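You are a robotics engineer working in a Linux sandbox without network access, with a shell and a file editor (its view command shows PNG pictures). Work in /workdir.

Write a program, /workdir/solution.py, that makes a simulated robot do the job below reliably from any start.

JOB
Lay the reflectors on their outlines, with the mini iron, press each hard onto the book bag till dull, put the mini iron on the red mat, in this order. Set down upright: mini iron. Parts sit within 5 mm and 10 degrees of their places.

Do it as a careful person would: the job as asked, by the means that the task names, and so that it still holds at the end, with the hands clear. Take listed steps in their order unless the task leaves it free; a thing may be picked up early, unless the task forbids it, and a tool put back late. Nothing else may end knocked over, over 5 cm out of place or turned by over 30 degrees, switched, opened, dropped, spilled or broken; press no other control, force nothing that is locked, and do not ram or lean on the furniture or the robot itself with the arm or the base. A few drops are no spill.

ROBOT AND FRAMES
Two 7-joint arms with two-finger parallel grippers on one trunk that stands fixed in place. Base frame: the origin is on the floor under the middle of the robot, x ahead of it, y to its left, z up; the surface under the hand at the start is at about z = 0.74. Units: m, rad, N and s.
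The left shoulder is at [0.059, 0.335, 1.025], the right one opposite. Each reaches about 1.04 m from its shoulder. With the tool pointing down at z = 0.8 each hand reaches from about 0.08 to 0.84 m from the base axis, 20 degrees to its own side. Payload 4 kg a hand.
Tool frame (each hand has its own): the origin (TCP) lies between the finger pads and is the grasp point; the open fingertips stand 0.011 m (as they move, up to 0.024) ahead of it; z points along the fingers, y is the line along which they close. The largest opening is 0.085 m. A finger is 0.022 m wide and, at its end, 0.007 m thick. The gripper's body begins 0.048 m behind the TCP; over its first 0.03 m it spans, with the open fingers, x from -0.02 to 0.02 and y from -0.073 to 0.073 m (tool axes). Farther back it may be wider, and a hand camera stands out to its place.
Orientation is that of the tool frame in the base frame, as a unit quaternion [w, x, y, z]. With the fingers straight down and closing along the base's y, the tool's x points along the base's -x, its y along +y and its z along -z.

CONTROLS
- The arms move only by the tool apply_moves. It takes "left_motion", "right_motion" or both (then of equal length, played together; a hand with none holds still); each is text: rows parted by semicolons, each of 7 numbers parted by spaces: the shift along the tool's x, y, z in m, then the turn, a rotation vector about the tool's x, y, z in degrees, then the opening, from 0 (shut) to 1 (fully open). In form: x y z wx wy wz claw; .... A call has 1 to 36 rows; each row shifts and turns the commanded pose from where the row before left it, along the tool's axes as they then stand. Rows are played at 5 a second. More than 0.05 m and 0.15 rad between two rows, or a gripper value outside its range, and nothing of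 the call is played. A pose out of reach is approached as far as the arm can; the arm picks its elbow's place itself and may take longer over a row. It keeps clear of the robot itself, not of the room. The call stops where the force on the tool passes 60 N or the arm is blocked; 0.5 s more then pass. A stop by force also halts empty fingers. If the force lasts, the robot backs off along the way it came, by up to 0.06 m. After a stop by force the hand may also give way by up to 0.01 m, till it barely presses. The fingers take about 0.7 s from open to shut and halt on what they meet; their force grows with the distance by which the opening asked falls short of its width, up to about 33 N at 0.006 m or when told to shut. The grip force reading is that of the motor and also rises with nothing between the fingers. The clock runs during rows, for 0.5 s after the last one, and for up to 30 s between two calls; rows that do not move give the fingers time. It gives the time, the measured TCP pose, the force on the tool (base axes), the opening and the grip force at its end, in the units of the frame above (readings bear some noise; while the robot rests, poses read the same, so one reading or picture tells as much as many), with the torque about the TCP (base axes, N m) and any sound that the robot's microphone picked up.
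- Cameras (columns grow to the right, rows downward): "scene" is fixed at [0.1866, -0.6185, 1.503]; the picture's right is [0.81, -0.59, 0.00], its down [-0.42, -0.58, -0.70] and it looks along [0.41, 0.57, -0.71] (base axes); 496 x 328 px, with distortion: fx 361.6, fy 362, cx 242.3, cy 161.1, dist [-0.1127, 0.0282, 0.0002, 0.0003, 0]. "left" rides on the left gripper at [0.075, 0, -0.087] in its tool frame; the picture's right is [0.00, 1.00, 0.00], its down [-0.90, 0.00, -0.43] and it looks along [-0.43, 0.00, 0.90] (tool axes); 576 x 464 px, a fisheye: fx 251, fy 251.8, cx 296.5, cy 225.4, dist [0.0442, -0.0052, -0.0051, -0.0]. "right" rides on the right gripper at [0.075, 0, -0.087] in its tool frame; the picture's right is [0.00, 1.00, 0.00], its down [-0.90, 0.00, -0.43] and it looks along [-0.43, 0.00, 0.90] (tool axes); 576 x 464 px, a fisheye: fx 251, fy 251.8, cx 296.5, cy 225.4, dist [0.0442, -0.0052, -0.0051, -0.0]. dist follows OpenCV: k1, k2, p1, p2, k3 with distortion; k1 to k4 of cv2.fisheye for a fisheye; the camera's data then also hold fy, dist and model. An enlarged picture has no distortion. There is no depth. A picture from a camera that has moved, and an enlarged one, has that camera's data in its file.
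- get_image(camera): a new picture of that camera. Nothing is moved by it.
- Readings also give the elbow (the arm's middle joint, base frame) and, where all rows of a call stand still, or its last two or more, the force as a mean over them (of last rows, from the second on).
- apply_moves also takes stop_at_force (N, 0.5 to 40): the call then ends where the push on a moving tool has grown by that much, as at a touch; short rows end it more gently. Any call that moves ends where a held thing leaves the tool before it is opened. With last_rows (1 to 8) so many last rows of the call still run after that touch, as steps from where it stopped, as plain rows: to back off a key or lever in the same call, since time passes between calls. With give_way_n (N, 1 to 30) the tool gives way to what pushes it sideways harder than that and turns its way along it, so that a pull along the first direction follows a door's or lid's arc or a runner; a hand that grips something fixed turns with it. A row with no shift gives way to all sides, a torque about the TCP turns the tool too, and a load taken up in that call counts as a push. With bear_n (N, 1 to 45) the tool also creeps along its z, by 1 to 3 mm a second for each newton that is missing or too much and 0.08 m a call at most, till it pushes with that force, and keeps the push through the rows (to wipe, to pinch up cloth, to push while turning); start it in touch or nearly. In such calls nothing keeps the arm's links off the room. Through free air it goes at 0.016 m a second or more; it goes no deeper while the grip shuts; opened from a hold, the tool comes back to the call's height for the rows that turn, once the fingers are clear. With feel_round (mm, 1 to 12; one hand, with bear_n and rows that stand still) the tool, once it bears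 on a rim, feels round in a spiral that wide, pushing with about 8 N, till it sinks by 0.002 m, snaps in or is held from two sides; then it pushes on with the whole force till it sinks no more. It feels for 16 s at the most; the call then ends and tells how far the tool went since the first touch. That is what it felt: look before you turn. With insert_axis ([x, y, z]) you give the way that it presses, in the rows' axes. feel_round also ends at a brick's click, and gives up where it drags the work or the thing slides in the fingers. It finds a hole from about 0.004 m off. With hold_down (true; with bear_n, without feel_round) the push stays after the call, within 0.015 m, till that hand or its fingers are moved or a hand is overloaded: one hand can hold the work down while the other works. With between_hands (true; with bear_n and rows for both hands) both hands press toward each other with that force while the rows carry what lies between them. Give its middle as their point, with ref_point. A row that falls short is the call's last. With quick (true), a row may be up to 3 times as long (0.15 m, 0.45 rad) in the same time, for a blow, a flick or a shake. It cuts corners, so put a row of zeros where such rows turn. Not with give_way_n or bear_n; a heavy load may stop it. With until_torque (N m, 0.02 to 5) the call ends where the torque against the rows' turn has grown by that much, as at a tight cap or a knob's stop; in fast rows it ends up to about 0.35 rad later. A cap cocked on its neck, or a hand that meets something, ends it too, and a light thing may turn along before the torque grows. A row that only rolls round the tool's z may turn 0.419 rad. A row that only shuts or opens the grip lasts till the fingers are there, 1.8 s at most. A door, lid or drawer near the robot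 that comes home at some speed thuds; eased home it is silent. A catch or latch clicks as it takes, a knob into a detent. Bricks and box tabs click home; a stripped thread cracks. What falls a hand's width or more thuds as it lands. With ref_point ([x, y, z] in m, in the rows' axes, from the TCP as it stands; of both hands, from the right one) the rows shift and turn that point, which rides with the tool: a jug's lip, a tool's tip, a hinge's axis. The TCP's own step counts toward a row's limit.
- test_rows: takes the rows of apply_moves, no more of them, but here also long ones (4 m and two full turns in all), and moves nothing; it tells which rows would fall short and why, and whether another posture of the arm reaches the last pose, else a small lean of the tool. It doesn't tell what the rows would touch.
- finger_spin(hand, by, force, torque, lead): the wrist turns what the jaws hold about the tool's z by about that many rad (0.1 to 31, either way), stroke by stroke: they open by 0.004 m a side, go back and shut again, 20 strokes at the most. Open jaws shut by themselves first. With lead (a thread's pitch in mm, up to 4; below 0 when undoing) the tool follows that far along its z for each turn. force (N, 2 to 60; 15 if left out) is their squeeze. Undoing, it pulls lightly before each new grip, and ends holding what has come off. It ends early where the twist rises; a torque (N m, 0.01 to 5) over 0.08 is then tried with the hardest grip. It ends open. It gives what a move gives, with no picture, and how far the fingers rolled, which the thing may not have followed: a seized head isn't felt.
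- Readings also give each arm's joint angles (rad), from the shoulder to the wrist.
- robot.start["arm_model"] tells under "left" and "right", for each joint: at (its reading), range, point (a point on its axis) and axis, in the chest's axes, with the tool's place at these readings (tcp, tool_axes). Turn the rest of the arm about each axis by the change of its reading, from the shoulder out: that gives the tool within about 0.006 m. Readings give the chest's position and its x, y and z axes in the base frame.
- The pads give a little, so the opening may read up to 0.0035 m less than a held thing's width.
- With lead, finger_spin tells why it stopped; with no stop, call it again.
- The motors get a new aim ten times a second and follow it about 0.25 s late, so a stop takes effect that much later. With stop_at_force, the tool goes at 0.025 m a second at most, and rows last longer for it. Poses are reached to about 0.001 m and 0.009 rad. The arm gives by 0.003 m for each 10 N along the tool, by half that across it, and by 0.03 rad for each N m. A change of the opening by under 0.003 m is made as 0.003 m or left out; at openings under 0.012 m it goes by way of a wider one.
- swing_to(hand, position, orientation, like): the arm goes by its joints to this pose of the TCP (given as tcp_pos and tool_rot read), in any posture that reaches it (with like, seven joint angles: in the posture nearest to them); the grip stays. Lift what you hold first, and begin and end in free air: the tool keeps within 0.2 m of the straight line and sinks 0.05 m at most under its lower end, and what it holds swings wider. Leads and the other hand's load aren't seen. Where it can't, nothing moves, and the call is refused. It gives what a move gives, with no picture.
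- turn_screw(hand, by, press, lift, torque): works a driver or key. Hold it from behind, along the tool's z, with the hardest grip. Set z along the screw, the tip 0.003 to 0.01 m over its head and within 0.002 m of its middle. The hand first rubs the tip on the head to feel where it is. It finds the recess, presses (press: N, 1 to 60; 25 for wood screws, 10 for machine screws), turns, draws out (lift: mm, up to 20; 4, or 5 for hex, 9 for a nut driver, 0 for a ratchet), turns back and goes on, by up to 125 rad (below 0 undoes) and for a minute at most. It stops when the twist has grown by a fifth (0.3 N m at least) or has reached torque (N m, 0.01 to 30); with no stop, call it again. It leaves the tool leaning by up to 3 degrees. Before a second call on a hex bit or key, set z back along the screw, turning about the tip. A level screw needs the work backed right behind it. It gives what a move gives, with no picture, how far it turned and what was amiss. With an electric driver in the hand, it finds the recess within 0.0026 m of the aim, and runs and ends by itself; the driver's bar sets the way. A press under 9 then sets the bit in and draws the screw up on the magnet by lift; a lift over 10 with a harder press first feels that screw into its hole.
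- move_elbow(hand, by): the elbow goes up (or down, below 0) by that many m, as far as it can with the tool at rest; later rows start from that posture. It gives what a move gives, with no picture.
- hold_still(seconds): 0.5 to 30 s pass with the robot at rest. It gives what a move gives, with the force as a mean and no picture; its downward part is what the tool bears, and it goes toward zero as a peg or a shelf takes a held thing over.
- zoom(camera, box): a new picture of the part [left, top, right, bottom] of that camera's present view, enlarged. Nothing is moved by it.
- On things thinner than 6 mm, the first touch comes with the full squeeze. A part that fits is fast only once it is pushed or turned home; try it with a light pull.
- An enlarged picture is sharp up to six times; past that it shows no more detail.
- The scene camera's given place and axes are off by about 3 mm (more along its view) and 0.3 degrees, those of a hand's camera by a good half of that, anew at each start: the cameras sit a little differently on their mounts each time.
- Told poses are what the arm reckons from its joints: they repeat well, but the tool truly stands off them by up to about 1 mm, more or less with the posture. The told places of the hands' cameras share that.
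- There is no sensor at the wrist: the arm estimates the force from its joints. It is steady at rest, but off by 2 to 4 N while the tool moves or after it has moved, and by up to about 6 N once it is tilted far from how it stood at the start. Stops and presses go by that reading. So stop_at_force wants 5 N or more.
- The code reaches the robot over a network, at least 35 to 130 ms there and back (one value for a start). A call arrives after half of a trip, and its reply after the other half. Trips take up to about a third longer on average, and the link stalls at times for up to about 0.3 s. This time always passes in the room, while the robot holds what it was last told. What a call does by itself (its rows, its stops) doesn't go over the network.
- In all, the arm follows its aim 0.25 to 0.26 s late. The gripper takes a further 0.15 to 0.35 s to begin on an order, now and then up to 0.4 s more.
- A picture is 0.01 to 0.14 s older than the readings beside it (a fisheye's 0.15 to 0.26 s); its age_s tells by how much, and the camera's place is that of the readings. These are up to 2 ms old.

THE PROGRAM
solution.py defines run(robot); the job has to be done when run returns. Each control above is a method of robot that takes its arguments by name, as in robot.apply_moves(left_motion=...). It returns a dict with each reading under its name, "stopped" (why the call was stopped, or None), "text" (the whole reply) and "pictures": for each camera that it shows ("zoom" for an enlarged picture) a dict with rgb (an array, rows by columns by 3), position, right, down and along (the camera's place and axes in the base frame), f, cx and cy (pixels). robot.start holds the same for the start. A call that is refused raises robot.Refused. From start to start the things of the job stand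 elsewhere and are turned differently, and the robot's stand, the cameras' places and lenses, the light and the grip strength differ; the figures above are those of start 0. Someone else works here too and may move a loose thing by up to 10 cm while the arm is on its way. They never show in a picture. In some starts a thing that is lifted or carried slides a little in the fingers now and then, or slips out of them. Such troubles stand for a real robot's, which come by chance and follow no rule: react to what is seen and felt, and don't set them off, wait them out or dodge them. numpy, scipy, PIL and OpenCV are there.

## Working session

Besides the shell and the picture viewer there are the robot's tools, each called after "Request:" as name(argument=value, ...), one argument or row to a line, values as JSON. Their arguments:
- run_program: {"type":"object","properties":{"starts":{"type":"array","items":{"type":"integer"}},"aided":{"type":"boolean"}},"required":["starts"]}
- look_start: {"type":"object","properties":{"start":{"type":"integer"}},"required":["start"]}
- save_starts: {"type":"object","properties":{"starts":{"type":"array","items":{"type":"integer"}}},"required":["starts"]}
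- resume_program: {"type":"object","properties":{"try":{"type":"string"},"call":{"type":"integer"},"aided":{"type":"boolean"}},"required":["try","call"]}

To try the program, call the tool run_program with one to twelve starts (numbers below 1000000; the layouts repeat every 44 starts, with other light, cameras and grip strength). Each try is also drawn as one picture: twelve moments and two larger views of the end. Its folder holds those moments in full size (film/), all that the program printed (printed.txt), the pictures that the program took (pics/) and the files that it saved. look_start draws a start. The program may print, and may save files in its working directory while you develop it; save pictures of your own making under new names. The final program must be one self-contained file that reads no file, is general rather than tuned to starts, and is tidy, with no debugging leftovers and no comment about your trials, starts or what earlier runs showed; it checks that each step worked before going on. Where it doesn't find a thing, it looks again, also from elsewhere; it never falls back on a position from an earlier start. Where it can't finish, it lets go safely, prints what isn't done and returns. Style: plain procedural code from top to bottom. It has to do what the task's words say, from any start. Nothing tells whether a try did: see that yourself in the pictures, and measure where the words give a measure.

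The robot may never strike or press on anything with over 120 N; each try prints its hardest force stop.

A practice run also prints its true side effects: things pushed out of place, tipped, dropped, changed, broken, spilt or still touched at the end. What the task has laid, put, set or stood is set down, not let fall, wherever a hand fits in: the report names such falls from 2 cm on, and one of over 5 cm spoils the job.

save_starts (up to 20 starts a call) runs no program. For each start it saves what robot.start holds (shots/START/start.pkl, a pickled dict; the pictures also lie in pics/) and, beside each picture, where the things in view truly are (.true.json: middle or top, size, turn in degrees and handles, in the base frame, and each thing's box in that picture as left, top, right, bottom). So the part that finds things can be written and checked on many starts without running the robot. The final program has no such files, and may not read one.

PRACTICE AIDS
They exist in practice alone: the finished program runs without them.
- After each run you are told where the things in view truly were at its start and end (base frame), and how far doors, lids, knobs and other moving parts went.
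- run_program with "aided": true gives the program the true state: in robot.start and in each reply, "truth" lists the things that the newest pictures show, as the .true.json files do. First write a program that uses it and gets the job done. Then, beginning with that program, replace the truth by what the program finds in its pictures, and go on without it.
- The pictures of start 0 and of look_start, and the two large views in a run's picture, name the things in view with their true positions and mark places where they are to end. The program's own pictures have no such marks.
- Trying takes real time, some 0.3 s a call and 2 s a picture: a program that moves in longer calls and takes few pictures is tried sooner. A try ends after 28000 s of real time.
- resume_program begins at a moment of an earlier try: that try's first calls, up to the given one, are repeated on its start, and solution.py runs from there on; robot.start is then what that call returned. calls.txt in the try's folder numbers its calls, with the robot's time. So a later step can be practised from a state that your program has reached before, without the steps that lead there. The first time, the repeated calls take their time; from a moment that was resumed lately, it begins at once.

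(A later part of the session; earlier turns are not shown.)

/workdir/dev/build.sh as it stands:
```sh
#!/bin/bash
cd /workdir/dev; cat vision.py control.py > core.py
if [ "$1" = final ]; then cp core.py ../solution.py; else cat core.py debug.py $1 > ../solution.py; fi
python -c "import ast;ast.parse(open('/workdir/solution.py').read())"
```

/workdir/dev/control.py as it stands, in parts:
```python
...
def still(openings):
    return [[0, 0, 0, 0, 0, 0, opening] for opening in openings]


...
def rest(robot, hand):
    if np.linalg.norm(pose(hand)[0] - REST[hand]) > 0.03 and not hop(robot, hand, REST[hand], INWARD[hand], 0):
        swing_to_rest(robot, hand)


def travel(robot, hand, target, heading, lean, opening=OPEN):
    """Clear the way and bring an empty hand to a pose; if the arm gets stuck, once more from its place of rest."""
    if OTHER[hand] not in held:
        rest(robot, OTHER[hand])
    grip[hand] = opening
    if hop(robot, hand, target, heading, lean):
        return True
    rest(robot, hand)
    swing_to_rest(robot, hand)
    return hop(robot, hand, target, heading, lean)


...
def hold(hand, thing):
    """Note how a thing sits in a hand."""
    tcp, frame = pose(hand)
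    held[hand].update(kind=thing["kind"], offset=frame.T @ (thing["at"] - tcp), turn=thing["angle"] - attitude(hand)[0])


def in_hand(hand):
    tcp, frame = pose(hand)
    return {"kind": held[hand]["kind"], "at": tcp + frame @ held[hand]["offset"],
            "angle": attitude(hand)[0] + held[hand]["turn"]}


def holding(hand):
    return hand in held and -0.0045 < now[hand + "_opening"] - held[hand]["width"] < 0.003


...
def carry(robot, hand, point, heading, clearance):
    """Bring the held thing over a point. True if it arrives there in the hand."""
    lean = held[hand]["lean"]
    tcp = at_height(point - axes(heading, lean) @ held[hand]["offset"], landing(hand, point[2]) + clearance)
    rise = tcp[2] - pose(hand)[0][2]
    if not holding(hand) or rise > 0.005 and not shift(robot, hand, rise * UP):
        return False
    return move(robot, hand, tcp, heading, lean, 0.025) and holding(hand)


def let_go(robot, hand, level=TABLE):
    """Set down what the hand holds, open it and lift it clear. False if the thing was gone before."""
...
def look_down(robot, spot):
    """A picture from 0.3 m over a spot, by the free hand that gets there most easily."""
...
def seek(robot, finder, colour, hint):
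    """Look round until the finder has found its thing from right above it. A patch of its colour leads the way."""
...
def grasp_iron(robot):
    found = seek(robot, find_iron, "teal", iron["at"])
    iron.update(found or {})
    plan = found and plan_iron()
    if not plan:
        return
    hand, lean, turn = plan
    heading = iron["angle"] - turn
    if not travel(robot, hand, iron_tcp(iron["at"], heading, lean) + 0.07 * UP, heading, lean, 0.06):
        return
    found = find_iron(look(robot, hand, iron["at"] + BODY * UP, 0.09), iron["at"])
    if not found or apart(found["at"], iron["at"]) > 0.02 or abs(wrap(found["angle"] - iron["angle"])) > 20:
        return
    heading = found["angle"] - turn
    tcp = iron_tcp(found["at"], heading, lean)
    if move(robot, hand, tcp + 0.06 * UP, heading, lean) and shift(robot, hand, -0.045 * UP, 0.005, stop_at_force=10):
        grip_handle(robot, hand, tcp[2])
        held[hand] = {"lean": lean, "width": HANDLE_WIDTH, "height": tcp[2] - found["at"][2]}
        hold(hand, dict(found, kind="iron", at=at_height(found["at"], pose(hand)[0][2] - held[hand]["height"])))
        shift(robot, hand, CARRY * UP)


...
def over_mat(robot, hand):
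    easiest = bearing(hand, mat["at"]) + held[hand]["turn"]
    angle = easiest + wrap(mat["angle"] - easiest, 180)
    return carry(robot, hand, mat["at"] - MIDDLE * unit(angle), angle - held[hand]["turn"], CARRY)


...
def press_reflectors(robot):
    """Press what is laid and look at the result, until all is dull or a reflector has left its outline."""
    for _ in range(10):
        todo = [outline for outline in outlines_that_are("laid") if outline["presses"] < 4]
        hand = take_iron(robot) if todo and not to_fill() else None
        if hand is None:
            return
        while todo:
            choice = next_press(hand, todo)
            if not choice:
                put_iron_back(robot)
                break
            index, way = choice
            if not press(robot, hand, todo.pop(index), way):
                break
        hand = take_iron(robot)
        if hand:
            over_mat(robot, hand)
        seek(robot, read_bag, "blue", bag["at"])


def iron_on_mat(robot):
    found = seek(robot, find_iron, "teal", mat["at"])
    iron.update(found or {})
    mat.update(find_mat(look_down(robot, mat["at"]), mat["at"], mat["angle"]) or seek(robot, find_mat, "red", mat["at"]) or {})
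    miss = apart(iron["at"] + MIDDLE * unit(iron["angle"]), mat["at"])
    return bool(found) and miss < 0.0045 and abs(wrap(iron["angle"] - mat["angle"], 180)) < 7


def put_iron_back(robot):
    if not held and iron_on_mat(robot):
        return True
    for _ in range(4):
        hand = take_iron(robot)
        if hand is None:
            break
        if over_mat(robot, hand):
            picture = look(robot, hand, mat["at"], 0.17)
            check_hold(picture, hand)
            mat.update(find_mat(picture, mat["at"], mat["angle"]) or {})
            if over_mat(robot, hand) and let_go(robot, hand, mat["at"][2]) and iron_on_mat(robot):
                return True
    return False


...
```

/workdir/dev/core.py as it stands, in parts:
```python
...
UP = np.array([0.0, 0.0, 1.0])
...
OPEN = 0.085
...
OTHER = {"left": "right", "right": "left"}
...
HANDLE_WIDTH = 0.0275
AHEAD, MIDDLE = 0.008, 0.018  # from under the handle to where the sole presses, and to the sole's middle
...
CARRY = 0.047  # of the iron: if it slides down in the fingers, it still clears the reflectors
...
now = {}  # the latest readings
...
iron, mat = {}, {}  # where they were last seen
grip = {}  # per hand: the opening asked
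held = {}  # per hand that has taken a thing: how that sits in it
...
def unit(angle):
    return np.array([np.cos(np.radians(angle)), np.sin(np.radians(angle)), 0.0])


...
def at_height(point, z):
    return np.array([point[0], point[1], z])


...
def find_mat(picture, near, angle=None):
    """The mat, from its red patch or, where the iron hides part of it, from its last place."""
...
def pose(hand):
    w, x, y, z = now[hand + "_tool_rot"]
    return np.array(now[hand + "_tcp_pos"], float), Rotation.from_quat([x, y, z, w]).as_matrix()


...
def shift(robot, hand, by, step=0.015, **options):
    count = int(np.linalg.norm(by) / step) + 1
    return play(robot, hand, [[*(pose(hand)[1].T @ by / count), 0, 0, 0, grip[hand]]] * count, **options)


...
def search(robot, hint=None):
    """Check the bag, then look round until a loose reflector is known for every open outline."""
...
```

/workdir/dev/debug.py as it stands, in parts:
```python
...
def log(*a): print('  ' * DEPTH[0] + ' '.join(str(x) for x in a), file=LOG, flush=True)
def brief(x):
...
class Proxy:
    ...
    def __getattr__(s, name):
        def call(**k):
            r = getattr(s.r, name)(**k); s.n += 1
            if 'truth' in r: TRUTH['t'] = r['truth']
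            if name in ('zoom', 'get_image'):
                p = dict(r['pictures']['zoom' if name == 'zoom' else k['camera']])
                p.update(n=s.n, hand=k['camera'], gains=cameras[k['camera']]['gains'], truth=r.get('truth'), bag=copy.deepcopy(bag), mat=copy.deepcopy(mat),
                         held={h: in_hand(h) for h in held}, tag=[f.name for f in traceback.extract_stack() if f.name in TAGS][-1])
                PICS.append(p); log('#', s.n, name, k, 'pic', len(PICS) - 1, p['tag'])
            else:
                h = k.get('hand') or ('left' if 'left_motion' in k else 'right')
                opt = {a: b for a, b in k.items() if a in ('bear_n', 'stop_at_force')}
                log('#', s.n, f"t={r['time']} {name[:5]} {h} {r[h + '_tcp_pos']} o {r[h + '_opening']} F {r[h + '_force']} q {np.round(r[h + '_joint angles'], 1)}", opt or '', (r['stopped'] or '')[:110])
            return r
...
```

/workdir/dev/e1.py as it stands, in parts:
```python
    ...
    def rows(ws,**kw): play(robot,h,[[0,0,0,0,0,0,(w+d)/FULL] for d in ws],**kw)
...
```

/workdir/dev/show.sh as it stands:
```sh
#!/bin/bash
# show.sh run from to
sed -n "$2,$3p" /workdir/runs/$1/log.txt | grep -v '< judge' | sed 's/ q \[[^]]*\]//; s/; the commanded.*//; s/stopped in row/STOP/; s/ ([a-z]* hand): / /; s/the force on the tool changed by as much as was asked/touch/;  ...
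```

```bash
cd /workdir/dev && cat core.py > ../solution.py && cat >> ../solution.py <<'EOF'

def run(robot):
    now.update(robot.start)
    grip.update(left=OPEN, right=HANDLE_WIDTH - 0.007)
    print(now["text"])
    r = shift(robot, "right", (0.8175 - pose("right")[0][2] - 0.03) * UP, 0.004, stop_at_force=6)
    print(r, now["text"])
    r = shift(robot, "right", (0.8175 - pose("right")[0][2] - 0.03) * UP, 0.004, stop_at_force=6)
    print(r, now["text"])
    r = shift(robot, "right", (0.8175 - pose("right")[0][2] - 0.03) * UP, 0.004, stop_at_force=6)
    print(r, now["text"])
EOF
```

```text
(no output)
```

Request:
resume_program(
  try="019_start57",
  call=306,
)

```text
start 57: the program ran to its end; ended at 643 s after 3 calls; force stops 0; side effects: mini iron is still touched; picture: runs/020_start57/film.png
truly, at the start (base frame, m): book bag middle [0.604, -0.03, 0.756], turned -90.0 degrees; reflective chevron middle [0.607, 0.333, 0.757], turned -90.0 degrees; reflective chevron middle [0.607, 0.265, 0.757], turned -90.0 degrees; reflective chevron middle [0.607, 0.197, 0.757], turned -90.0 degrees; reflective dot middle [0.522, 0.31, 0.757], turned -90.0 degrees; reflective dot middle [0.522, 0.22, 0.757], turned -90.0 degrees; reflective bar middle [0.697, 0.333, 0.757], turned -90.0 degrees; reflective bar middle [0.697, 0.265, 0.757], turned -90.0 degrees; reflective bar middle [0.697, 0.197, 0.757], turned -90.0 degrees; mini iron middle [0.591, -0.32, 0.792], turned 0.0 degrees; red mat top [0.587, -0.32, 0.754], turned 0.0 degrees; mini iron slider middle [0.631, -0.32, 0.792], slid to 0.011 (shut 0.0, open 0.011); red mat middle [0.587, -0.32, 0.751], turned 0.0 degrees; reflector board middle [0.607, -0.03, 0.748], turned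 -90.0 degrees
truly, at the end (base frame, m): book bag middle [0.605, -0.03, 0.756], turned -90.0 degrees; reflective chevron middle [0.617, 0.025, 0.766], turned -90.0 degrees; reflective chevron middle [0.617, -0.031, 0.766], turned -90.0 degrees; reflective chevron middle [0.618, -0.085, 0.766], turned -90.0 degrees; reflective dot middle [0.618, 0.085, 0.766], turned -67.0 degrees; reflective dot middle [0.617, -0.145, 0.766], turned -100.0 degrees; reflective bar middle [0.537, 0.064, 0.766], turned 0.0 degrees; reflective bar middle [0.539, -0.031, 0.766], turned 1.0 degrees; reflective bar middle [0.538, -0.124, 0.766], turned 180.0 degrees; mini iron middle [0.627, -0.113, 0.841], turned 15.0 degrees; red mat top [0.587, -0.32, 0.754], turned 0.0 degrees; mini iron slider middle [0.666, -0.103, 0.84], slid to 0.011 (shut 0.0, open 0.011); reflector board middle [0.607, -0.03, 0.748], turned -90.0 degrees; red mat middle [0.587, -0.32, 0.751], turned 0.0 degrees; reflector leaflet middle [0.879, -0.039, 0.873], turned -89.0 degrees
truly, parts that move: mini iron slider slides from 0 (shut) to 11 (open) mm: 11 at the start, 11 to 11 on the way, 11 at the end
_pos: [0.6103, -0.1173, 0.8605]
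right_tool_rot: [-0.017, 0.983, 0.126, 0.129]
right_force: [-1.8, 2.1, -4.2]
right_ft_torque: [-0.15, -0.36, -0.07]
right_opening: 0.0277
right_finger_force: 22.2
right_joint angles: [0.349, 0.677, -0.054, 1.559, 0.108, 0.649, -0.209]
right_elbow: [0.3089, -0.2451, 1.3529]
right hand out of reach, approached as far as the arm can: row 3 (row 3: the arm would meet the other arm; short by 0.004 m and 0.0 rad)
right joints allow a turn about the tool's z of: [0.524, -1.92]
chest position: [0.0001, 0.0, 1.0247]
chest axes: [[1.0, 0.0, -0.0001], [0.0, 1.0, 0.0], [0.0001, 0.0, 1.0]]
True time: 642.2
left_tcp_pos: [0.5297, -0.0318, 0.9729]
left_tool_rot: [0.002, 0.999, 0.0, 0.045]
left_force: [0.9, -1.4, -1.7]
left_ft_torque: [0.11, 0.12, -0.05]
left_opening: 0.0851
left_finger_force: 0.0
left_joint angles: [0.757, 0.677, 0.148, 1.126, -0.042, 1.269, -0.634]
left_elbow: [0.2559, 0.1521, 1.3519]
right_tcp_pos: [0.6101, -0.1173, 0.8603]
right_tool_rot: [-0.017, 0.984, 0.126, 0.129]
right_force: [-1.8, 2.1, -4.3]
right_ft_torque: [-0.16, -0.36, -0.07]
right_opening: 0.0277
right_finger_force: 21.6
right_joint angles: [0.349, 0.677, -0.054, 1.559, 0.108, 0.649, -0.209]
right_elbow: [0.3089, -0.2451, 1.3529]
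right hand out of reach, approached as far as the arm can: row 1 (row 1: the arm would meet the other arm; short by 0.004 m and 0.0 rad)
right joints allow a turn about the tool's z of: [0.524, -1.92]
chest position: [0.0001, 0.0, 1.0247]
chest axes: [[1.0, 0.0, -0.0001], [0.0, 1.0, 0.0], [0.0001, 0.0, 1.0]]
True time: 643.0
left_tcp_pos: [0.5297, -0.0318, 0.9729]
left_tool_rot: [0.002, 0.999, 0.0, 0.045]
left_force: [0.9, -1.4, -1.8]
left_ft_torque: [0.13, 0.11, -0.05]
left_opening: 0.0851
left_finger_force: 0.0
left_joint angles: [0.756, 0.677, 0.148, 1.126, -0.042, 1.269, -0.634]
left_elbow: [0.2559, 0.1521, 1.3519]
right_tcp_pos: [0.6102, -0.1173, 0.8604]
right_tool_rot: [-0.017, 0.983, 0.126, 0.129]
right_force: [-1.8, 2.1, -4.2]
right_ft_torque: [-0.15, -0.36, -0.06]
right_opening: 0.0277
right_finger_force: 21.6
right_joint angles: [0.349, 0.677, -0.054, 1.559, 0.108, 0.649, -0.209]
right_elbow: [0.3089, -0.2451, 1.3529]
right hand out of reach, approached as far as the arm can: row 1 (row 1: the arm would meet the other arm; short by 0.004 m and 0.0 rad)
right joints allow a turn about the tool's z of: [0.524, -1.92]
chest position: [0.0001, 0.0, 1.0247]
chest axes: [[1.0, 0.0, -0.0001], [0.0, 1.0, 0.0], [0.0001, 0.0, 1.0]]
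```

```bash
cd /workdir/runs && python - <<'EOF'
import re,glob,os
for d in sorted(glob.glob('0*_start*')):
    f=d+'/log.txt'
    if not os.path.exists(f): continue
    L=open(f).read().split('\n')
    zs=[];tcp=None;last={}
    for l in L:
        m=re.search(r'apply (left|right) \[([^]]*)\]',l)
        if m: tcp=[float(v) for v in m.group(2).split(',')]
        m=re.search(r'check_hold None <iron .*\(\[([^]]*)\], ([-0-9.]+), (\d+)\)',l)
        if m and tcp:
            c=[float(v) for v in m.group(1).split(',')]
            zs.append((round(1000*(tcp[2]-c[2])),int(m.group(3))))
    g=sum('> grasp_iron' in l for l in L); gh=sum('> grip_handle' in l for l in L)
    if zs and (max(z for z,_ in zs)-min(z for z,_ in zs)>3 or g>1) or g>1 or gh>g: print(d,g,gh,zs)
EOF
tail -40 019_start57/log.txt | grep -v judge | cut -c1-220
```

```text
016_start12 1 2 [(20, 0), (20, 1), (20, 1), (20, 2), (21, 2), (20, 2), (20, 2), (27, 2), (23, 1)]
016_start7 1 1 [(20, 0), (20, 1), (20, 1), (20, 1), (23, 1), (21, 2), (26, 1), (26, 0), (23, 0)]
016_start9 1 1 [(19, 0), (19, 1), (19, 1), (19, 1), (19, 1), (25, 2), (24, 1), (24, 1), (24, 1)]
018_start54 1 1 [(20, 0), (20, 1), (20, 1), (27, 2), (23, 2), (20, 2), (21, 1), (20, 1), (20, 0)]
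018_start57 1 1 [(19, 0), (19, 1), (19, 1), (19, 1), (24, 1), (20, 1), (19, 0), (19, 0)]
019_start53 1 1 [(20, 0), (20, 0), (20, 0), (23, 1), (23, 2), (28, 2), (28, 1), (28, 1), (28, 1)]
019_start57 2 2 [(19, 0), (19, 1), (20, 0), (25, 2), (25, 1), (25, 1), (32, 2), (31, 2), (31, 2), (32, 2), (31, 2)]
019_start60 1 1 [(20, 0), (20, 1), (20, 1), (24, 1), (19, 1), (20, 1), (20, 1), (20, 1), (20, 0)]
019_start62 2 2 [(20, 0), (20, 0), (20, 1), (20, 1), (20, 1), (21, 1), (20, 1), (20, 1), (20, 1)]
  < follow_bag True <bag [ 0.5882 -0.0313  0.7624] 90.0 llldllll>[([0.605, -0.03, 0.756], -90.0, 0)]
  # 370 t=729.3 apply right [0.6068, -0.1186, 0.8701] o 0.0277 F [-1.5, 0.3, -2.5] q [ 0.4  0.7 -0.1  1.6  0.1  0.7 -0.3]  
  # 371 t=731.5 apply right [0.6068, -0.1179, 0.8627] o 0.0277 F [-1.0, 2.7, -1.6] q [ 0.6  0.7  0.3  1.6 -0.3  0.7  0.1] {'stop_at_force': 6} 
< press False 
# 372 t=734.5 apply right [0.5732, -0.3226, 0.8532] o 0.0277 F [-1.0, 1.8, -4.3] q [ 0.2  0.6  0.3  1.8 -0.3  0.5  0.3]  
# 373 t=735.6 apply left [0.5287, -0.0316, 0.9684] o 0.0851 F [0.7, 0.1, -1.0] q [ 0.8  0.7  0.1  1.1 -0.   1.3 -0.6]  
# 374 zoom {'camera': 'left', 'box': [155, 0, 438, 283]} pic 72 look_down
< follow_bag True <bag [ 0.5888 -0.0316  0.7652] 90.2 llldllll>[([0.605, -0.03, 0.756], -90.0, 0)]
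< note_spare None []
> put_iron_back []
  # 375 t=737.9 apply right [0.5734, -0.3224, 0.8528] o 0.0277 F [-1.1, 1.7, -3.8] q [ 0.2  0.6  0.3  1.9 -0.3  0.5  0.3]  
  # 376 zoom {'camera': 'right', 'box': [126, 52, 466, 392]} pic 73 put_iron_back
  < check_hold None <iron [ 0.5679 -0.3224  0.7928] 359.8 m0.00>[-0.0209 -0.0005  0.0565]([0.59, -0.322, 0.822], 1.0, 2)
  < find_mat < [ 0.5859 -0.3224  0.7479] 179.8 m0.70> [([0.587, -0.32, 0.751], 0.0, 0)]
  # 377 t=739.3 apply right [0.5735, -0.3237, 0.8537] o 0.0277 F [-1.4, 2.1, -4.7] q [ 0.2  0.6  0.3  1.9 -0.3  0.5  0.3]  
  > let_go [, right, 0.7479]
    # 378 t=741.6 apply right [0.5737, -0.3233, 0.825] o 0.0277 F [-0.5, 4.3, -4.9] q [ 0.2  0.6  0.2  1.9 -0.3  0.4  0.3] {'stop_at_force': 6} stopped in row 9 (right hand): the force on the tool changed by as much as w
    # 379 t=742.7 apply right [0.5737, -0.3233, 0.8238] o 0.0277 F [-1.3, 3.6, -4.6] q [ 0.2  0.6  0.2  1.9 -0.3  0.4  0.3] {'stop_at_force': 6} stopped in row 3 (right hand): the force on the tool changed by as much as 
    # 380 t=744.7 apply right [0.5736, -0.3238, 0.8238] o 0.0574 F [-1.5, 3.2, 0.7] q [ 0.2  0.6  0.2  1.9 -0.3  0.4  0.3]  
    # 381 t=746.2 apply right [0.5736, -0.3236, 0.8942] o 0.0574 F [-0.3, 2.7, -0.5] q [ 0.2  0.5  0.3  1.8 -0.3  0.6  0.3]  
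  < let_go True 
  > iron_on_mat []
    # 382 t=752.0 apply left [0.4195, 0.3805, 0.98] o 0.0851 F [1.0, -1.5, -2.5] q [-0.2  0.2 -0.1  1.9  0.   1.1  1.7]  
    # 383 t=753.7 apply right [0.5271, -0.3223, 0.9548] o 0.0851 F [-1.1, 0.8, -0.4] q [ 0.3  0.4  0.4  1.7 -0.2  1.   0.1]  
    # 384 zoom {'camera': 'right', 'box': [154, 0, 437, 283]} pic 74 look_down
    < find_iron < [ 0.5705 -0.3258  0.7535] 361.3 m0.00> [([0.591, -0.323, 0.792], 1.0, 0)]
    # 385 t=755.2 apply right [0.527, -0.3223, 0.9546] o 0.0851 F [-1.1, 0.8, -0.4] q [ 0.3  0.4  0.4  1.7 -0.2  1.   0.1]  
    # 386 zoom {'camera': 'right', 'box': [154, 0, 437, 283]} pic 75 look_down
    < find_mat < [ 0.5856 -0.3228  0.7478] 179.9 m1.00> [([0.587, -0.32, 0.751], 0.0, 0)]
  < iron_on_mat True 
< put_iron_back True 
# 387 t=759.5 apply right [0.4192, -0.3811, 0.979] o 0.0851 F [-0.5, 3.6, 0.4] q [-0.1  0.2  0.1  1.9 -0.   1.1  1.7]  
```

```bash
cd /workdir/dev && n=$(grep -n "> grasp_iron" ../runs/019_start62/log.txt | head -1 | cut -d: -f1); ./show.sh 019_start62 $n $((n+75)) 200
```

```text
> grasp_iron []
 # 306 t=632.0 right [0.5262, -0.3726, 0.9584] o 0.0852 F [-1.1, 1.0, -0.4] 
 # 307 zoom pic 57 look_down
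 < find_iron < [ 0.5699 -0.3717 0.7575] 360.0 m0.00> [([0.591, -0.37, 0.792], 0.0, 0)]
 < plan_iron [right, 15, 0] 
 # 308 t=634.3 right [0.5721, -0.372, 0.8856] o 0.0604 F [0.2, 1.2, -0.7] 
 # 309 zoom pic 58 grasp_iron
 < find_iron < [ 0.5704 -0.3722 0.756 ] 360.0 m0.00> [([0.591, -0.37, 0.792], 0.0, 0)]
 # 310 t=635.6 right [0.5733, -0.3723, 0.8737] o 0.0604 F [-0.8, -1.3, -0.7] 
 # 311 t=638.2 right [0.5737, -0.3722, 0.8295] o 0.06 F [-0.9, 0.1, 0.0] {'stop_at_force': 10} 
 > grip_handle [, right, 0.8139]
 # 312 t=639.6 right [0.5736, -0.3722, 0.8294] o 0.042 F [-0.9, 0.2, -0.1] 
 # 313 t=641.7 right [0.5736, -0.3719, 0.8101] o 0.0424 F [-1.2, -0.8, -0.2] {'stop_at_force': 6} STOP 8 touch
 # 314 t=644.0 right [0.5738, -0.3715, 0.8118] o 0.0276 F [0.4, -0.4, 3.9] 
 < grip_handle None 
 # 315 t=645.6 right [0.5734, -0.3728, 0.8577] o 0.0208 F [0.1, 0.5, -0.5] STOP 4 the held thing left the tool
< grasp_iron None 
> let_go [, right]
 # 316 t=647.9 right [0.5735, -0.3727, 0.8576] o 0.058 F [-0.5, -0.8, -0.1] 
 # 317 t=649.5 right [0.5735, -0.3729, 0.9283] o 0.058 F [-0.8, 0.7, 0.0] 
< let_go False 
> grasp_iron []
 # 318 t=651.3 right [0.51, -0.3736, 0.9582] o 0.0848 F [-1.0, 0.4, -0.4] 
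 # 319 zoom pic 59 look_down
 < find_iron < [ 0.5703 -0.3745 0.7576] 360.5 m0.00> [([0.591, -0.372, 0.792], 1.0, 0)]
 < plan_iron [right, 15, 0] 
 # 320 t=653.6 right [0.5735, -0.3746, 0.8854] o 0.06 F [-0.6, 0.3, -0.3] 
 # 321 zoom pic 60 grasp_iron
 < find_iron < [ 0.5708 -0.3746 0.756 ] 0.5 m0.00> [([0.591, -0.372, 0.792], 1.0, 0)]
 # 322 t=654.9 right [0.5739, -0.3748, 0.8736] o 0.06 F [1.4, 0.0, -0.2] 
 # 323 t=657.5 right [0.5738, -0.3743, 0.8294] o 0.06 F [-2.0, -0.5, 0.6] {'stop_at_force': 10} 
 > grip_handle [, right, 0.8139]
 # 324 t=659.1 right [0.5738, -0.3743, 0.8294] o 0.042 F [-2.0, -0.3, 0.7] 
 # 325 t=661.1 right [0.5748, -0.3743, 0.8103] o 0.042 F [0.7, -1.8, 0.1] {'stop_at_force': 6} STOP 8 touch
 # 326 t=663.1 right [0.574, -0.3729, 0.8118] o 0.0276 F [-1.3, 0.1, 3.2] 
 < grip_handle None 
 # 327 t=664.5 right [0.5739, -0.3742, 0.8569] o 0.0276 F [-2.2, 0.0, -5.8] 
< grasp_iron None 
> press [, right, <O dot [ 0.617 -0.194] laid t2 p0 miss 2.2 shine 1.52>, 285]
 # 328 t=665.4 right [0.5736, -0.3746, 0.8695] o 0.0276 F [-0.1, -0.6, -4.1] 
 # 329 t=668.4 right [0.6136, -0.1934, 0.8688] o 0.0276 F [-0.9, 1.5, -5.1] 
 # 330 zoom pic 61 press
 < check_hold None <iron [ 0.6119 -0.1957 0.8108] 15.0 m0.00>[-0.0173 0.0018 0.0554]([0.63, -0.189, 0.849], 15.0, 0)
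 < follow_bag True <bag [ 0.5868 -0.0818 0.7652] 89.9 llllllll>[([0.604, -0.08, 0.756], -90.0, 0)]
 # 331 t=669.9 right [0.6101, -0.1976, 0.8707] o 0.0276 F [-1.8, 0.7, -5.6] 
 # 332 t=673.2 right [0.6098, -0.1976, 0.8256] o 0.0276 F [-0.7, -0.5, -2.5] {'stop_at_force': 6} STOP 14 touch
 # 333 t=681.0 right [0.611, -0.1972, 0.8249] o 0.0276 F [-6.3, -3.5, 33.8] {'bear_n': 35} 
 # 334 t=682.4 right [0.6142, -0.1962, 0.8451] o 0.0276 F [-1.3, 1.0, -3.9] 
 # 335 t=683.4 right [0.6143, -0.196, 0.8699] o 0.0276 F [-0.7, 0.0, -5.8] 
 # 336 t=684.5 right [0.6101, -0.1975, 0.8706] o 0.0276 F [-0.1, 1.2, -5.3] 
< press True 
> press [, right, <O chevron [ 0.616 -0.137] laid t1 p0 miss 1.0 shine 1.65>, 105]
 # 337 t=686.2 right [0.6094, -0.1369, 0.8698] o 0.0276 F [0.5, 0.3, -4.8] 
 # 338 zoom pic 62 press
 < check_hold None <iron [ 0.6078 -0.1393 0.8112] 15.2 m0.00>[-0.0175 0.0017 0.056 ]([0.626, -0.132, 0.85], 15.0, 0)
 < follow_bag True <bag [ 0.5874 -0.0816 0.7656] 90.0 llllllll>[([0.605, -0.08, 0.756], -90.0, 0)]
 # 339 t=687.7 right [0.6109, -0.1371, 0.87] o 0.0276 F [-1.2, -0.1, -4.7] 
 # 340 t=691.1 right [0.6111, -0.1366, 0.8253] o 0.0276 F [-1.2, 0.9, -2.4] {'stop_at_force': 6} STOP 14 touch
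 # 341 t=698.9 right [0.6115, -0.1364, 0.8252] o 0.0276 F [-1.5, -2.5, 32.0] {'bear_n': 35} 
 # 342 t=700.2 right [0.6149, -0.135, 0.8449] o 0.0276 F [-0.7, -0.8, -5.5] 
 # 343 t=701.2 right [0.6159, -0.1352, 0.8714] o 0.0276 F [-0.4, 0.2, -4.1] 
 # 344 t=702.4 right [0.6094, -0.1368, 0.8698] o 0.0276 F [0.2, 0.3, -3.8] 
< press True 
> press [, right, <O chevron [ 0.616 -0.082] laid t1 p0 miss 1.5 shine 1.70>, 105]
 # 345 t=704.0 right [0.6109, -0.0816, 0.8711] o 0.0276 F [-0.2, -0.1, -4.1] 
 # 346 zoom pic 63 press
 < check_hold None <iron [ 0.6092 -0.0838 0.8124] 14.7 m0.00>[-0.0172 0.0017 0.0562]([0.627, -0.077, 0.851], 15.0, 1)
 < follow_bag True <bag [ 0.5879 -0.0817 0.7658] 90.0 llllllll>[([0.605, -0.079, 0.756], -90.0, 0)]
 # 347 t=705.6 right [0.6109, -0.0817, 0.8706] o 0.0276 F [-0.2, 0.2, -4.2] 
 # 348 t=708.9 right [0.6108, -0.0823, 0.8258] o 0.0276 F [-1.5, 0.4, -1.2] {'stop_at_force': 6} STOP 14 touch
 # 349 t=716.7 right [0.6125, -0.08, 0.8249] o 0.0276 F [-3.9, -1.9, 32.9] {'bear_n': 35} 
 # 350 t=718.1 right [0.6143, -0.0804, 0.8427] o 0.0276 F [-0.4, 0.0, -4.2] 
 # 351 t=719.0 right [0.6148, -0.0801, 0.8703] o 0.0276 F [-1.3, -0.3, -5.7] 
 # 352 t=720.2 right [0.611, -0.0821, 0.8712] o 0.0276 F [-1.2, 2.5, -4.3] 
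< press True 
> press [, right, <O chevron [ 0.617 -0.027] laid t2 p0 miss 1.2 shine 1.68>, 105]
```

```bash
cd /workdir/dev && python - <<'EOF'
s=open('control.py').read()
def rep(a,b):
    global s
    assert s.count(a)==1,(a,s.count(a))
    s=s.replace(a,b)
rep('''    if not holding(hand) or rise > 0.005 and not shift(robot, hand, rise * UP):''',
    '''    if not holding(hand) or rise > 0.02 and not shift(robot, hand, rise * UP):''')
rep('''        hold(hand, dict(found, kind="iron", at=at_height(found["at"], pose(hand)[0][2] - held[hand]["height"])))
        shift(robot, hand, CARRY * UP)
''','''        sole = pose(hand)[0][2] - held[hand]["height"]
        hold(hand, dict(found, kind="iron", at=at_height(found["at"], sole)))
        if holding(hand):
            mat.setdefault("top", sole)  # felt, and so truer than what the pictures give
            shift(robot, hand, CARRY * UP)
''')
rep('''    return carry(robot, hand, mat["at"] - MIDDLE * unit(angle), angle - held[hand]["turn"], CARRY)''',
    '''    sole = at_height(mat["at"] - MIDDLE * unit(angle), mat["top"])
    return carry(robot, hand, sole, angle - held[hand]["turn"], CARRY)''')
rep('''let_go(robot, hand, mat["at"][2]) and''','''let_go(robot, hand, mat["top"]) and''')
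rep('''            return
        while todo:
''','''            return
        rest(robot, OTHER[hand])
        while todo:
''')
rep('''    mat.update(find_mat(look_down(robot, mat["at"]), mat["at"], mat["angle"]) or seek(robot, find_mat, "red", mat["at"]) or {})
''','''    in_place = find_mat(look_down(robot, mat["at"]), mat["at"], mat["angle"])
    mat.update(in_place or seek(robot, find_mat, "red", mat["at"]) or {})
''')
open('control.py','w').write(s)
s=open('debug.py').read()
rep('''opt or '', (r['stopped'] or '')[:110])''','''opt or '', (r['stopped'] or '')[:110], *['SHORT ' + l[-110:] for l in r['text'].split('\\n') if 'out of reach' in l])''')
open('debug.py','w').write(s)
EOF
cat > inj2.py <<'EOF'

# ---- fault injection: iron dropped in a carry, weak presses, stale beliefs
RNG = [None]; COUNT = {'drop': 0, 'weak': 0, 'stale': 0}
_play = play
def play(robot, hand, rows, **opt):
    stack = [f.name for f in traceback.extract_stack()]
    if hand in held and holding(hand) and 'carry' in stack and held[hand]['kind'] == 'iron' and len(rows) > 4 and COUNT['drop'] < 2 and RNG[0].random() < 0.17:
        k = RNG[0].integers(0, len(rows) - 2); COUNT['drop'] += 1
        if k: _play(robot, hand, rows[:k])
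        log('TROUBLE drop', brief(in_hand(hand)))
        _play(robot, hand, still([held[hand]['width'] + 0.008] * 4))
        _play(robot, hand, still([grip[hand]] * 3))
        return False
    if opt.get('bear_n') == 35 and COUNT['weak'] < 2 and RNG[0].random() < 0.2:
        COUNT['weak'] += 1; log('TROUBLE weak')
        return _play(robot, hand, rows[:6], **dict(opt, bear_n=8))
    return _play(robot, hand, rows, **opt)
_run2 = run
def run(robot):
    RNG[0] = np.random.default_rng(int(robot.start['pictures']['scene']['rgb'].sum()))
    _run2(robot)
EOF
./build.sh inj2.py; cat ev.py
```

```text
import sys,glob,re,numpy as np,pickle
for d in sorted(glob.glob(f'/workdir/runs/{sys.argv[1]}_start*'),key=lambda d:int(d.split('start')[-1])):
    L=open(d+'/log.txt').read().split('\n')
    ev=[]
    for i,l in enumerate(L):
        if re.search(r'< (pick_up|bring|press|follow_bag|let_go|iron_on_mat|put_iron_back|find_bag) False',l) or re.search(r'< (find_again|find_iron|find_mat|learn_bag|plan_iron) None',l): ev.append(f"{i+1}:{l.split('<')[1].strip()[:22].strip()}")
        elif '#' in l and 'stopped' in l and not ('stop_at_force' in l and 'force on the to' in l): ev.append(f"{i+1}:STOP "+l.split('):')[-1].strip()[:28]+('(bear)' if 'bear_n' in l else ''))
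        elif 'TROUBLE' in l: ev.append(f"{i+1}:{l.strip()[:60]}")
    J=[re.search(r'<O (\w+) .*?\] (\w+) t(\d+) p(\d+) miss ([\d.]+) shine ([\d.]+)',l).groups() for l in L if '< judge' in l]
    last=J[-8:]
    br=[float(j[5]) for j in J if j[3]=='0' and j[1]=='laid'];du=[float(j[5]) for j in J if j[1]=='dull']
    n=lambda s:sum(s in l for l in L)
    print(d.split('/')[-1],''.join(j[1][0] for j in last),'miss',max(float(j[4]) for j in last),f"bright {min(br,default=0)} dull {max(du,default=0)}",'lays',n('> lay '),'press',n('> press'),'grasp',n('> grasp_iron'),'seat',n('> grip_handle'),'swing',n(' swing '),'|',open(d+'/printed.txt').read().strip()[:14])
    if ev: print('     ',' ; '.join(ev))
```

Request:
run_program(
  starts=[57,62,63,64,65,66],
  aided=true,
)

```text
start 57: the program ran to its end; ended at 1889 s after 988 calls; force stops 0; side effects: none; picture: runs/021_start57/film.png
truly, at the start (base frame, m): book bag middle [0.604, -0.03, 0.756], turned -90.0 degrees; reflective chevron middle [0.607, 0.333, 0.757], turned -90.0 degrees; reflective chevron middle [0.607, 0.265, 0.757], turned -90.0 degrees; reflective chevron middle [0.607, 0.197, 0.757], turned -90.0 degrees; reflective dot middle [0.522, 0.31, 0.757], turned -90.0 degrees; reflective dot middle [0.522, 0.22, 0.757], turned -90.0 degrees; reflective bar middle [0.697, 0.333, 0.757], turned -90.0 degrees; reflective bar middle [0.697, 0.265, 0.757], turned -90.0 degrees; reflective bar middle [0.697, 0.197, 0.757], turned -90.0 degrees; mini iron middle [0.591, -0.32, 0.792], turned 0.0 degrees; red mat top [0.587, -0.32, 0.754], turned 0.0 degrees; mini iron slider middle [0.631, -0.32, 0.792], slid to 0.011 (shut 0.0, open 0.011); red mat middle [0.587, -0.32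, 0.751], turned 0.0 degrees; reflector board middle [0.607, -0.03, 0.748], turned -90.0 degrees
truly, at the end (base frame, m): book bag middle [0.553, -0.37, 0.756], turned -91.0 degrees; reflective chevron middle [0.592, -0.139, 0.75], turned -44.0 degrees; reflective chevron middle [0.566, -0.371, 0.766], turned -91.0 degrees; reflective chevron middle [0.565, -0.426, 0.766], turned -91.0 degrees; reflective dot middle [0.57, -0.127, 0.752], turned -3.0 degrees; reflective dot middle [0.564, -0.486, 0.766], turned -61.0 degrees; reflective bar middle [0.488, -0.274, 0.766], turned -1.0 degrees; reflective bar middle [0.486, -0.368, 0.766], turned -1.0 degrees; reflective bar middle [0.485, -0.462, 0.766], turned 179.0 degrees; mini iron middle [0.589, -0.32, 0.804], turned 0.0 degrees; red mat top [0.555, -0.506, 0.745], turned -1.0 degrees; mini iron slider middle [0.629, -0.32, 0.803], slid to 0.011 (shut 0.0, open 0.011); red mat middle [0.555, -0.506, 0.742], turned -1.0 degrees
truly, parts that move: mini iron slider slides from 0 (shut) to 11 (open) mm: 11 at the start, 11 to 11 on the way, 11 at the end
Not done: a chevron is not pressed dull; a chevron is not pressed dull; a chevron is not pressed dull; a dot is not pressed dull; a dot is not pressed dull; a bar is not pressed dull; a bar is not pressed dull; a bar is not pressed dull

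start 62: the program ran to its end; ended at 557 s after 268 calls; force stops 0; side effects: none; picture: runs/021_start62/film.png
truly, at the start (base frame, m): book bag middle [0.604, -0.08, 0.756], turned -90.0 degrees; reflective chevron middle [0.607, 0.283, 0.757], turned -90.0 degrees; reflective chevron middle [0.607, 0.215, 0.757], turned -90.0 degrees; reflective chevron middle [0.607, 0.147, 0.757], turned -90.0 degrees; reflective dot middle [0.522, 0.26, 0.757], turned -90.0 degrees; reflective dot middle [0.522, 0.17, 0.757], turned -90.0 degrees; reflective bar middle [0.697, 0.283, 0.757], turned -90.0 degrees; reflective bar middle [0.697, 0.215, 0.757], turned -90.0 degrees; reflective bar middle [0.697, 0.147, 0.757], turned -90.0 degrees; mini iron middle [0.591, -0.37, 0.792], turned 0.0 degrees; red mat top [0.587, -0.37, 0.754], turned 0.0 degrees; mini iron slider middle [0.631, -0.37, 0.792], slid to 0.011 (shut 0.0, open 0.011); red mat middle [0.587, -0.37, 0.751], turned 0.0 degrees; reflector board middle [0.607, -0.08, 0.748], turned -90.0 degrees
truly, at the end (base frame, m): book bag middle [0.606, -0.078, 0.756], turned -90.0 degrees; reflective chevron middle [0.62, -0.021, 0.766], turned -91.0 degrees; reflective chevron middle [0.619, -0.078, 0.766], turned -90.0 degrees; reflective chevron middle [0.62, -0.133, 0.766], turned -89.0 degrees; reflective dot middle [0.618, 0.037, 0.766], turned -30.0 degrees; reflective dot middle [0.619, -0.194, 0.766], turned 142.0 degrees; reflective bar middle [0.54, 0.017, 0.766], turned 0.0 degrees; reflective bar middle [0.539, -0.079, 0.766], turned 0.0 degrees; reflective bar middle [0.54, -0.172, 0.766], turned 179.0 degrees; mini iron middle [0.589, -0.369, 0.792], turned 0.0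 degrees; red mat top [0.588, -0.37, 0.754], turned 0.0 degrees; mini iron slider middle [0.629, -0.37, 0.792], slid to 0.011 (shut 0.0, open 0.011); red mat middle [0.588, -0.37, 0.751], turned 0.0 degrees; reflector board middle [0.607, -0.08, 0.748], turned -90.0 degrees
truly, parts that move: mini iron slider slides from 0 (shut) to 11 (open) mm: 11 at the start, 11 to 11 on the way, 11 at the end
All reflectors are pressed on, and the iron is on its mat.

start 63: the program ran to its end; ended at 565 s after 264 calls; force stops 0; side effects: none; picture: runs/021_start63/film.png
truly, at the start (base frame, m): book bag middle [0.654, 0.02, 0.756], turned -90.0 degrees; reflective chevron middle [0.657, 0.383, 0.757], turned -90.0 degrees; reflective chevron middle [0.657, 0.315, 0.757], turned -90.0 degrees; reflective chevron middle [0.657, 0.247, 0.757], turned -90.0 degrees; reflective dot middle [0.572, 0.36, 0.757], turned -90.0 degrees; reflective dot middle [0.572, 0.27, 0.757], turned -90.0 degrees; reflective bar middle [0.747, 0.383, 0.757], turned -90.0 degrees; reflective bar middle [0.747, 0.315, 0.757], turned -90.0 degrees; reflective bar middle [0.747, 0.247, 0.757], turned -90.0 degrees; mini iron middle [0.641, -0.27, 0.792], turned 0.0 degrees; red mat top [0.637, -0.27, 0.754], turned 0.0 degrees; mini iron slider middle [0.681, -0.27, 0.792], slid to 0.011 (shut 0.0, open 0.011); reflector board middle [0.657, 0.02, 0.748], turned -90.0 degrees; red mat middle [0.637, -0.27, 0.751], turned 0.0 degrees
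truly, at the end (base frame, m): book bag middle [0.655, 0.035, 0.756], turned -90.0 degrees; reflective chevron middle [0.668, 0.089, 0.766], turned -90.0 degrees; reflective chevron middle [0.668, -0.02, 0.766], turned -91.0 degrees; reflective dot middle [0.668, -0.081, 0.766], turned -61.0 degrees; reflective bar middle [0.588, 0.13, 0.766], turned 0.0 degrees; reflective bar middle [0.589, 0.034, 0.766], turned 0.0 degrees; reflective bar middle [0.588, -0.061, 0.766], turned -1.0 degrees; mini iron middle [0.637, -0.27, 0.792], turned 0.0 degrees; red mat top [0.638, -0.27, 0.754], turned 0.0 degrees; red mat middle [0.638, -0.27, 0.751], turned 0.0 degrees; mini iron slider middle [0.678, -0.271, 0.792], slid to 0.011 (shut 0.0, open 0.011)
truly, parts that move: mini iron slider slides from 0 (shut) to 11 (open) mm: 11 at the start, 11 to 11 on the way, 11 at the end
All reflectors are pressed on, and the iron is on its mat.

start 64: the program ran to its end; ended at 618 s after 290 calls; force stops 0; side effects: none; picture: runs/021_start64/film.png
truly, at the start (base frame, m): book bag middle [0.654, -0.13, 0.756], turned -90.0 degrees; reflective chevron middle [0.657, 0.233, 0.757], turned -90.0 degrees; reflective chevron middle [0.657, 0.165, 0.757], turned -90.0 degrees; reflective chevron middle [0.657, 0.097, 0.757], turned -90.0 degrees; reflective dot middle [0.572, 0.21, 0.757], turned -90.0 degrees; reflective dot middle [0.572, 0.12, 0.757], turned -90.0 degrees; reflective bar middle [0.747, 0.233, 0.757], turned -90.0 degrees; reflective bar middle [0.747, 0.165, 0.757], turned -90.0 degrees; reflective bar middle [0.747, 0.097, 0.757], turned -90.0 degrees; mini iron middle [0.641, -0.42, 0.792], turned 0.0 degrees; red mat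 top [0.637, -0.42, 0.754], turned 0.0 degrees; reflector board middle [0.657, -0.13, 0.748], turned -90.0 degrees
truly, at the end (base frame, m): book bag middle [0.657, -0.128, 0.756], turned -90.0 degrees; reflective chevron middle [0.671, -0.073, 0.766], turned -90.0 degrees; reflective chevron middle [0.67, -0.128, 0.766], turned -90.0 degrees; reflective chevron middle [0.67, -0.184, 0.766], turned -88.0 degrees; reflective dot middle [0.671, -0.014, 0.766], turned -31.0 degrees; reflective dot middle [0.67, -0.244, 0.766], turned -150.0 degrees; reflective bar middle [0.59, -0.034, 0.766], turned 0.0 degrees; reflective bar middle [0.591, -0.128, 0.766], turned 180.0 degrees; reflective bar middle [0.59, -0.224, 0.766], turned -180.0 degrees; mini iron middle [0.638, -0.42, 0.792], turned 0.0 degrees; red mat top [0.638, -0.42, 0.754], turned 0.0 degrees; red mat middle [0.638, -0.42, 0.751], turned 0.0 degrees; mini iron slider middle [0.678, -0.42, 0.792], slid to 0.011 (shut 0.0, open 0.011); reflector board middle [0.658, -0.13, 0.748], turned -90.0 degrees
truly, parts that move: mini iron slider slides from 0 (shut) to 11 (open) mm: 11 at the start, 11 to 11 on the way, 11 at the end
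All reflectors are pressed on, and the iron is on its mat.

start 65: the program ran to its end; ended at 593 s after 281 calls; force stops 0; side effects: none; picture: runs/021_start65/film.png
truly, at the start (base frame, m): book bag middle [0.604, 0.02, 0.756], turned -90.0 degrees; reflective chevron middle [0.607, 0.383, 0.757], turned -90.0 degrees; reflective chevron middle [0.607, 0.315, 0.757], turned -90.0 degrees; reflective chevron middle [0.607, 0.247, 0.757], turned -90.0 degrees; reflective dot middle [0.522, 0.36, 0.757], turned -90.0 degrees; reflective dot middle [0.522, 0.27, 0.757], turned -90.0 degrees; reflective bar middle [0.697, 0.383, 0.757], turned -90.0 degrees; reflective bar middle [0.697, 0.315, 0.757], turned -90.0 degrees; reflective bar middle [0.697, 0.247, 0.757], turned -90.0 degrees; mini iron middle [0.591, -0.27, 0.792], turned 0.0 degrees; red mat top [0.587, -0.27, 0.754], turned 0.0 degrees; reflector board middle [0.607, 0.02, 0.748], turned -90.0 degrees; mini iron slider middle [0.631, -0.27, 0.792], slid to 0.011 (shut 0.0, open 0.011); red mat middle [0.587, -0.27, 0.751], turned 0.0 degrees
truly, at the end (base frame, m): book bag middle [0.607, 0.022, 0.756], turned -90.0 degrees; reflective chevron middle [0.62, 0.077, 0.766], turned -90.0 degrees; reflective chevron middle [0.62, 0.022, 0.766], turned -90.0 degrees; reflective chevron middle [0.62, -0.033, 0.766], turned -90.0 degrees; reflective dot middle [0.62, 0.137, 0.766], turned -30.0 degrees; reflective dot middle [0.62, -0.094, 0.766], turned -60.0 degrees; reflective bar middle [0.54, 0.117, 0.766], turned 0.0 degrees; reflective bar middle [0.539, 0.022, 0.766], turned -1.0 degrees; reflective bar middle [0.54, -0.072, 0.766], turned 0.0 degrees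; mini iron middle [0.588, -0.27, 0.792], turned 0.0 degrees; red mat top [0.588, -0.27, 0.754], turned 0.0 degrees; mini iron slider middle [0.629, -0.27, 0.792], slid to 0.011 (shut 0.0, open 0.011); red mat middle [0.588, -0.27, 0.751], turned 0.0 degrees
truly, parts that move: mini iron slider slides from 0 (shut) to 11 (open) mm: 11 at the start, 11 to 11 on the way, 11 at the end
All reflectors are pressed on, and the iron is on its mat.

start 66: the program ran to its end; ended at 618 s after 294 calls; force stops 0; side effects: none; picture: runs/021_start66/film.png
truly, at the start (base frame, m): book bag middle [0.654, -0.03, 0.756], turned -90.0 degrees; reflective chevron middle [0.657, 0.333, 0.757], turned -90.0 degrees; reflective chevron middle [0.657, 0.265, 0.757], turned -90.0 degrees; reflective chevron middle [0.657, 0.197, 0.757], turned -90.0 degrees; reflective dot middle [0.572, 0.31, 0.757], turned -90.0 degrees; reflective dot middle [0.572, 0.22, 0.757], turned -90.0 degrees; reflective bar middle [0.747, 0.333, 0.757], turned -90.0 degrees; reflective bar middle [0.747, 0.265, 0.757], turned -90.0 degrees; reflective bar middle [0.747, 0.197, 0.757], turned -90.0 degrees; mini iron middle [0.641, -0.32, 0.792], turned 0.0 degrees; red mat top [0.637, -0.32, 0.754], turned 0.0 degrees; reflector board middle [0.657, -0.03, 0.748], turned -90.0 degrees; mini iron slider middle [0.681, -0.32, 0.792], slid to 0.011 (shut 0.0, open 0.011); red mat middle [0.637, -0.32, 0.751], turned 0.0 degrees
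truly, at the end (base frame, m): book bag middle [0.656, -0.028, 0.756], turned -90.0 degrees; reflective chevron middle [0.67, 0.028, 0.766], turned -89.0 degrees; reflective chevron middle [0.67, -0.029, 0.766], turned -90.0 degrees; reflective chevron middle [0.671, -0.083, 0.766], turned -90.0 degrees; reflective dot middle [0.669, 0.086, 0.766], turned -30.0 degrees; reflective dot middle [0.669, -0.144, 0.766], turned -60.0 degrees; reflective bar middle [0.59, 0.066, 0.766], turned 0.0 degrees; reflective bar middle [0.589, -0.028, 0.766], turned 0.0 degrees; reflective bar middle [0.589, -0.123, 0.766], turned 179.0 degrees; mini iron middle [0.64, -0.32, 0.792], turned -1.0 degrees; red mat top [0.638, -0.32, 0.754], turned 0.0 degrees; red mat middle [0.638, -0.32, 0.751], turned 0.0 degrees; mini iron slider middle [0.68, -0.321, 0.792], slid to 0.011 (shut 0.0, open 0.011)
truly, parts that move: mini iron slider slides from 0 (shut) to 11 (open) mm: 11 at the start, 11 to 11 on the way, 11 at the end
All reflectors are pressed on, and the iron is on its mat.
```

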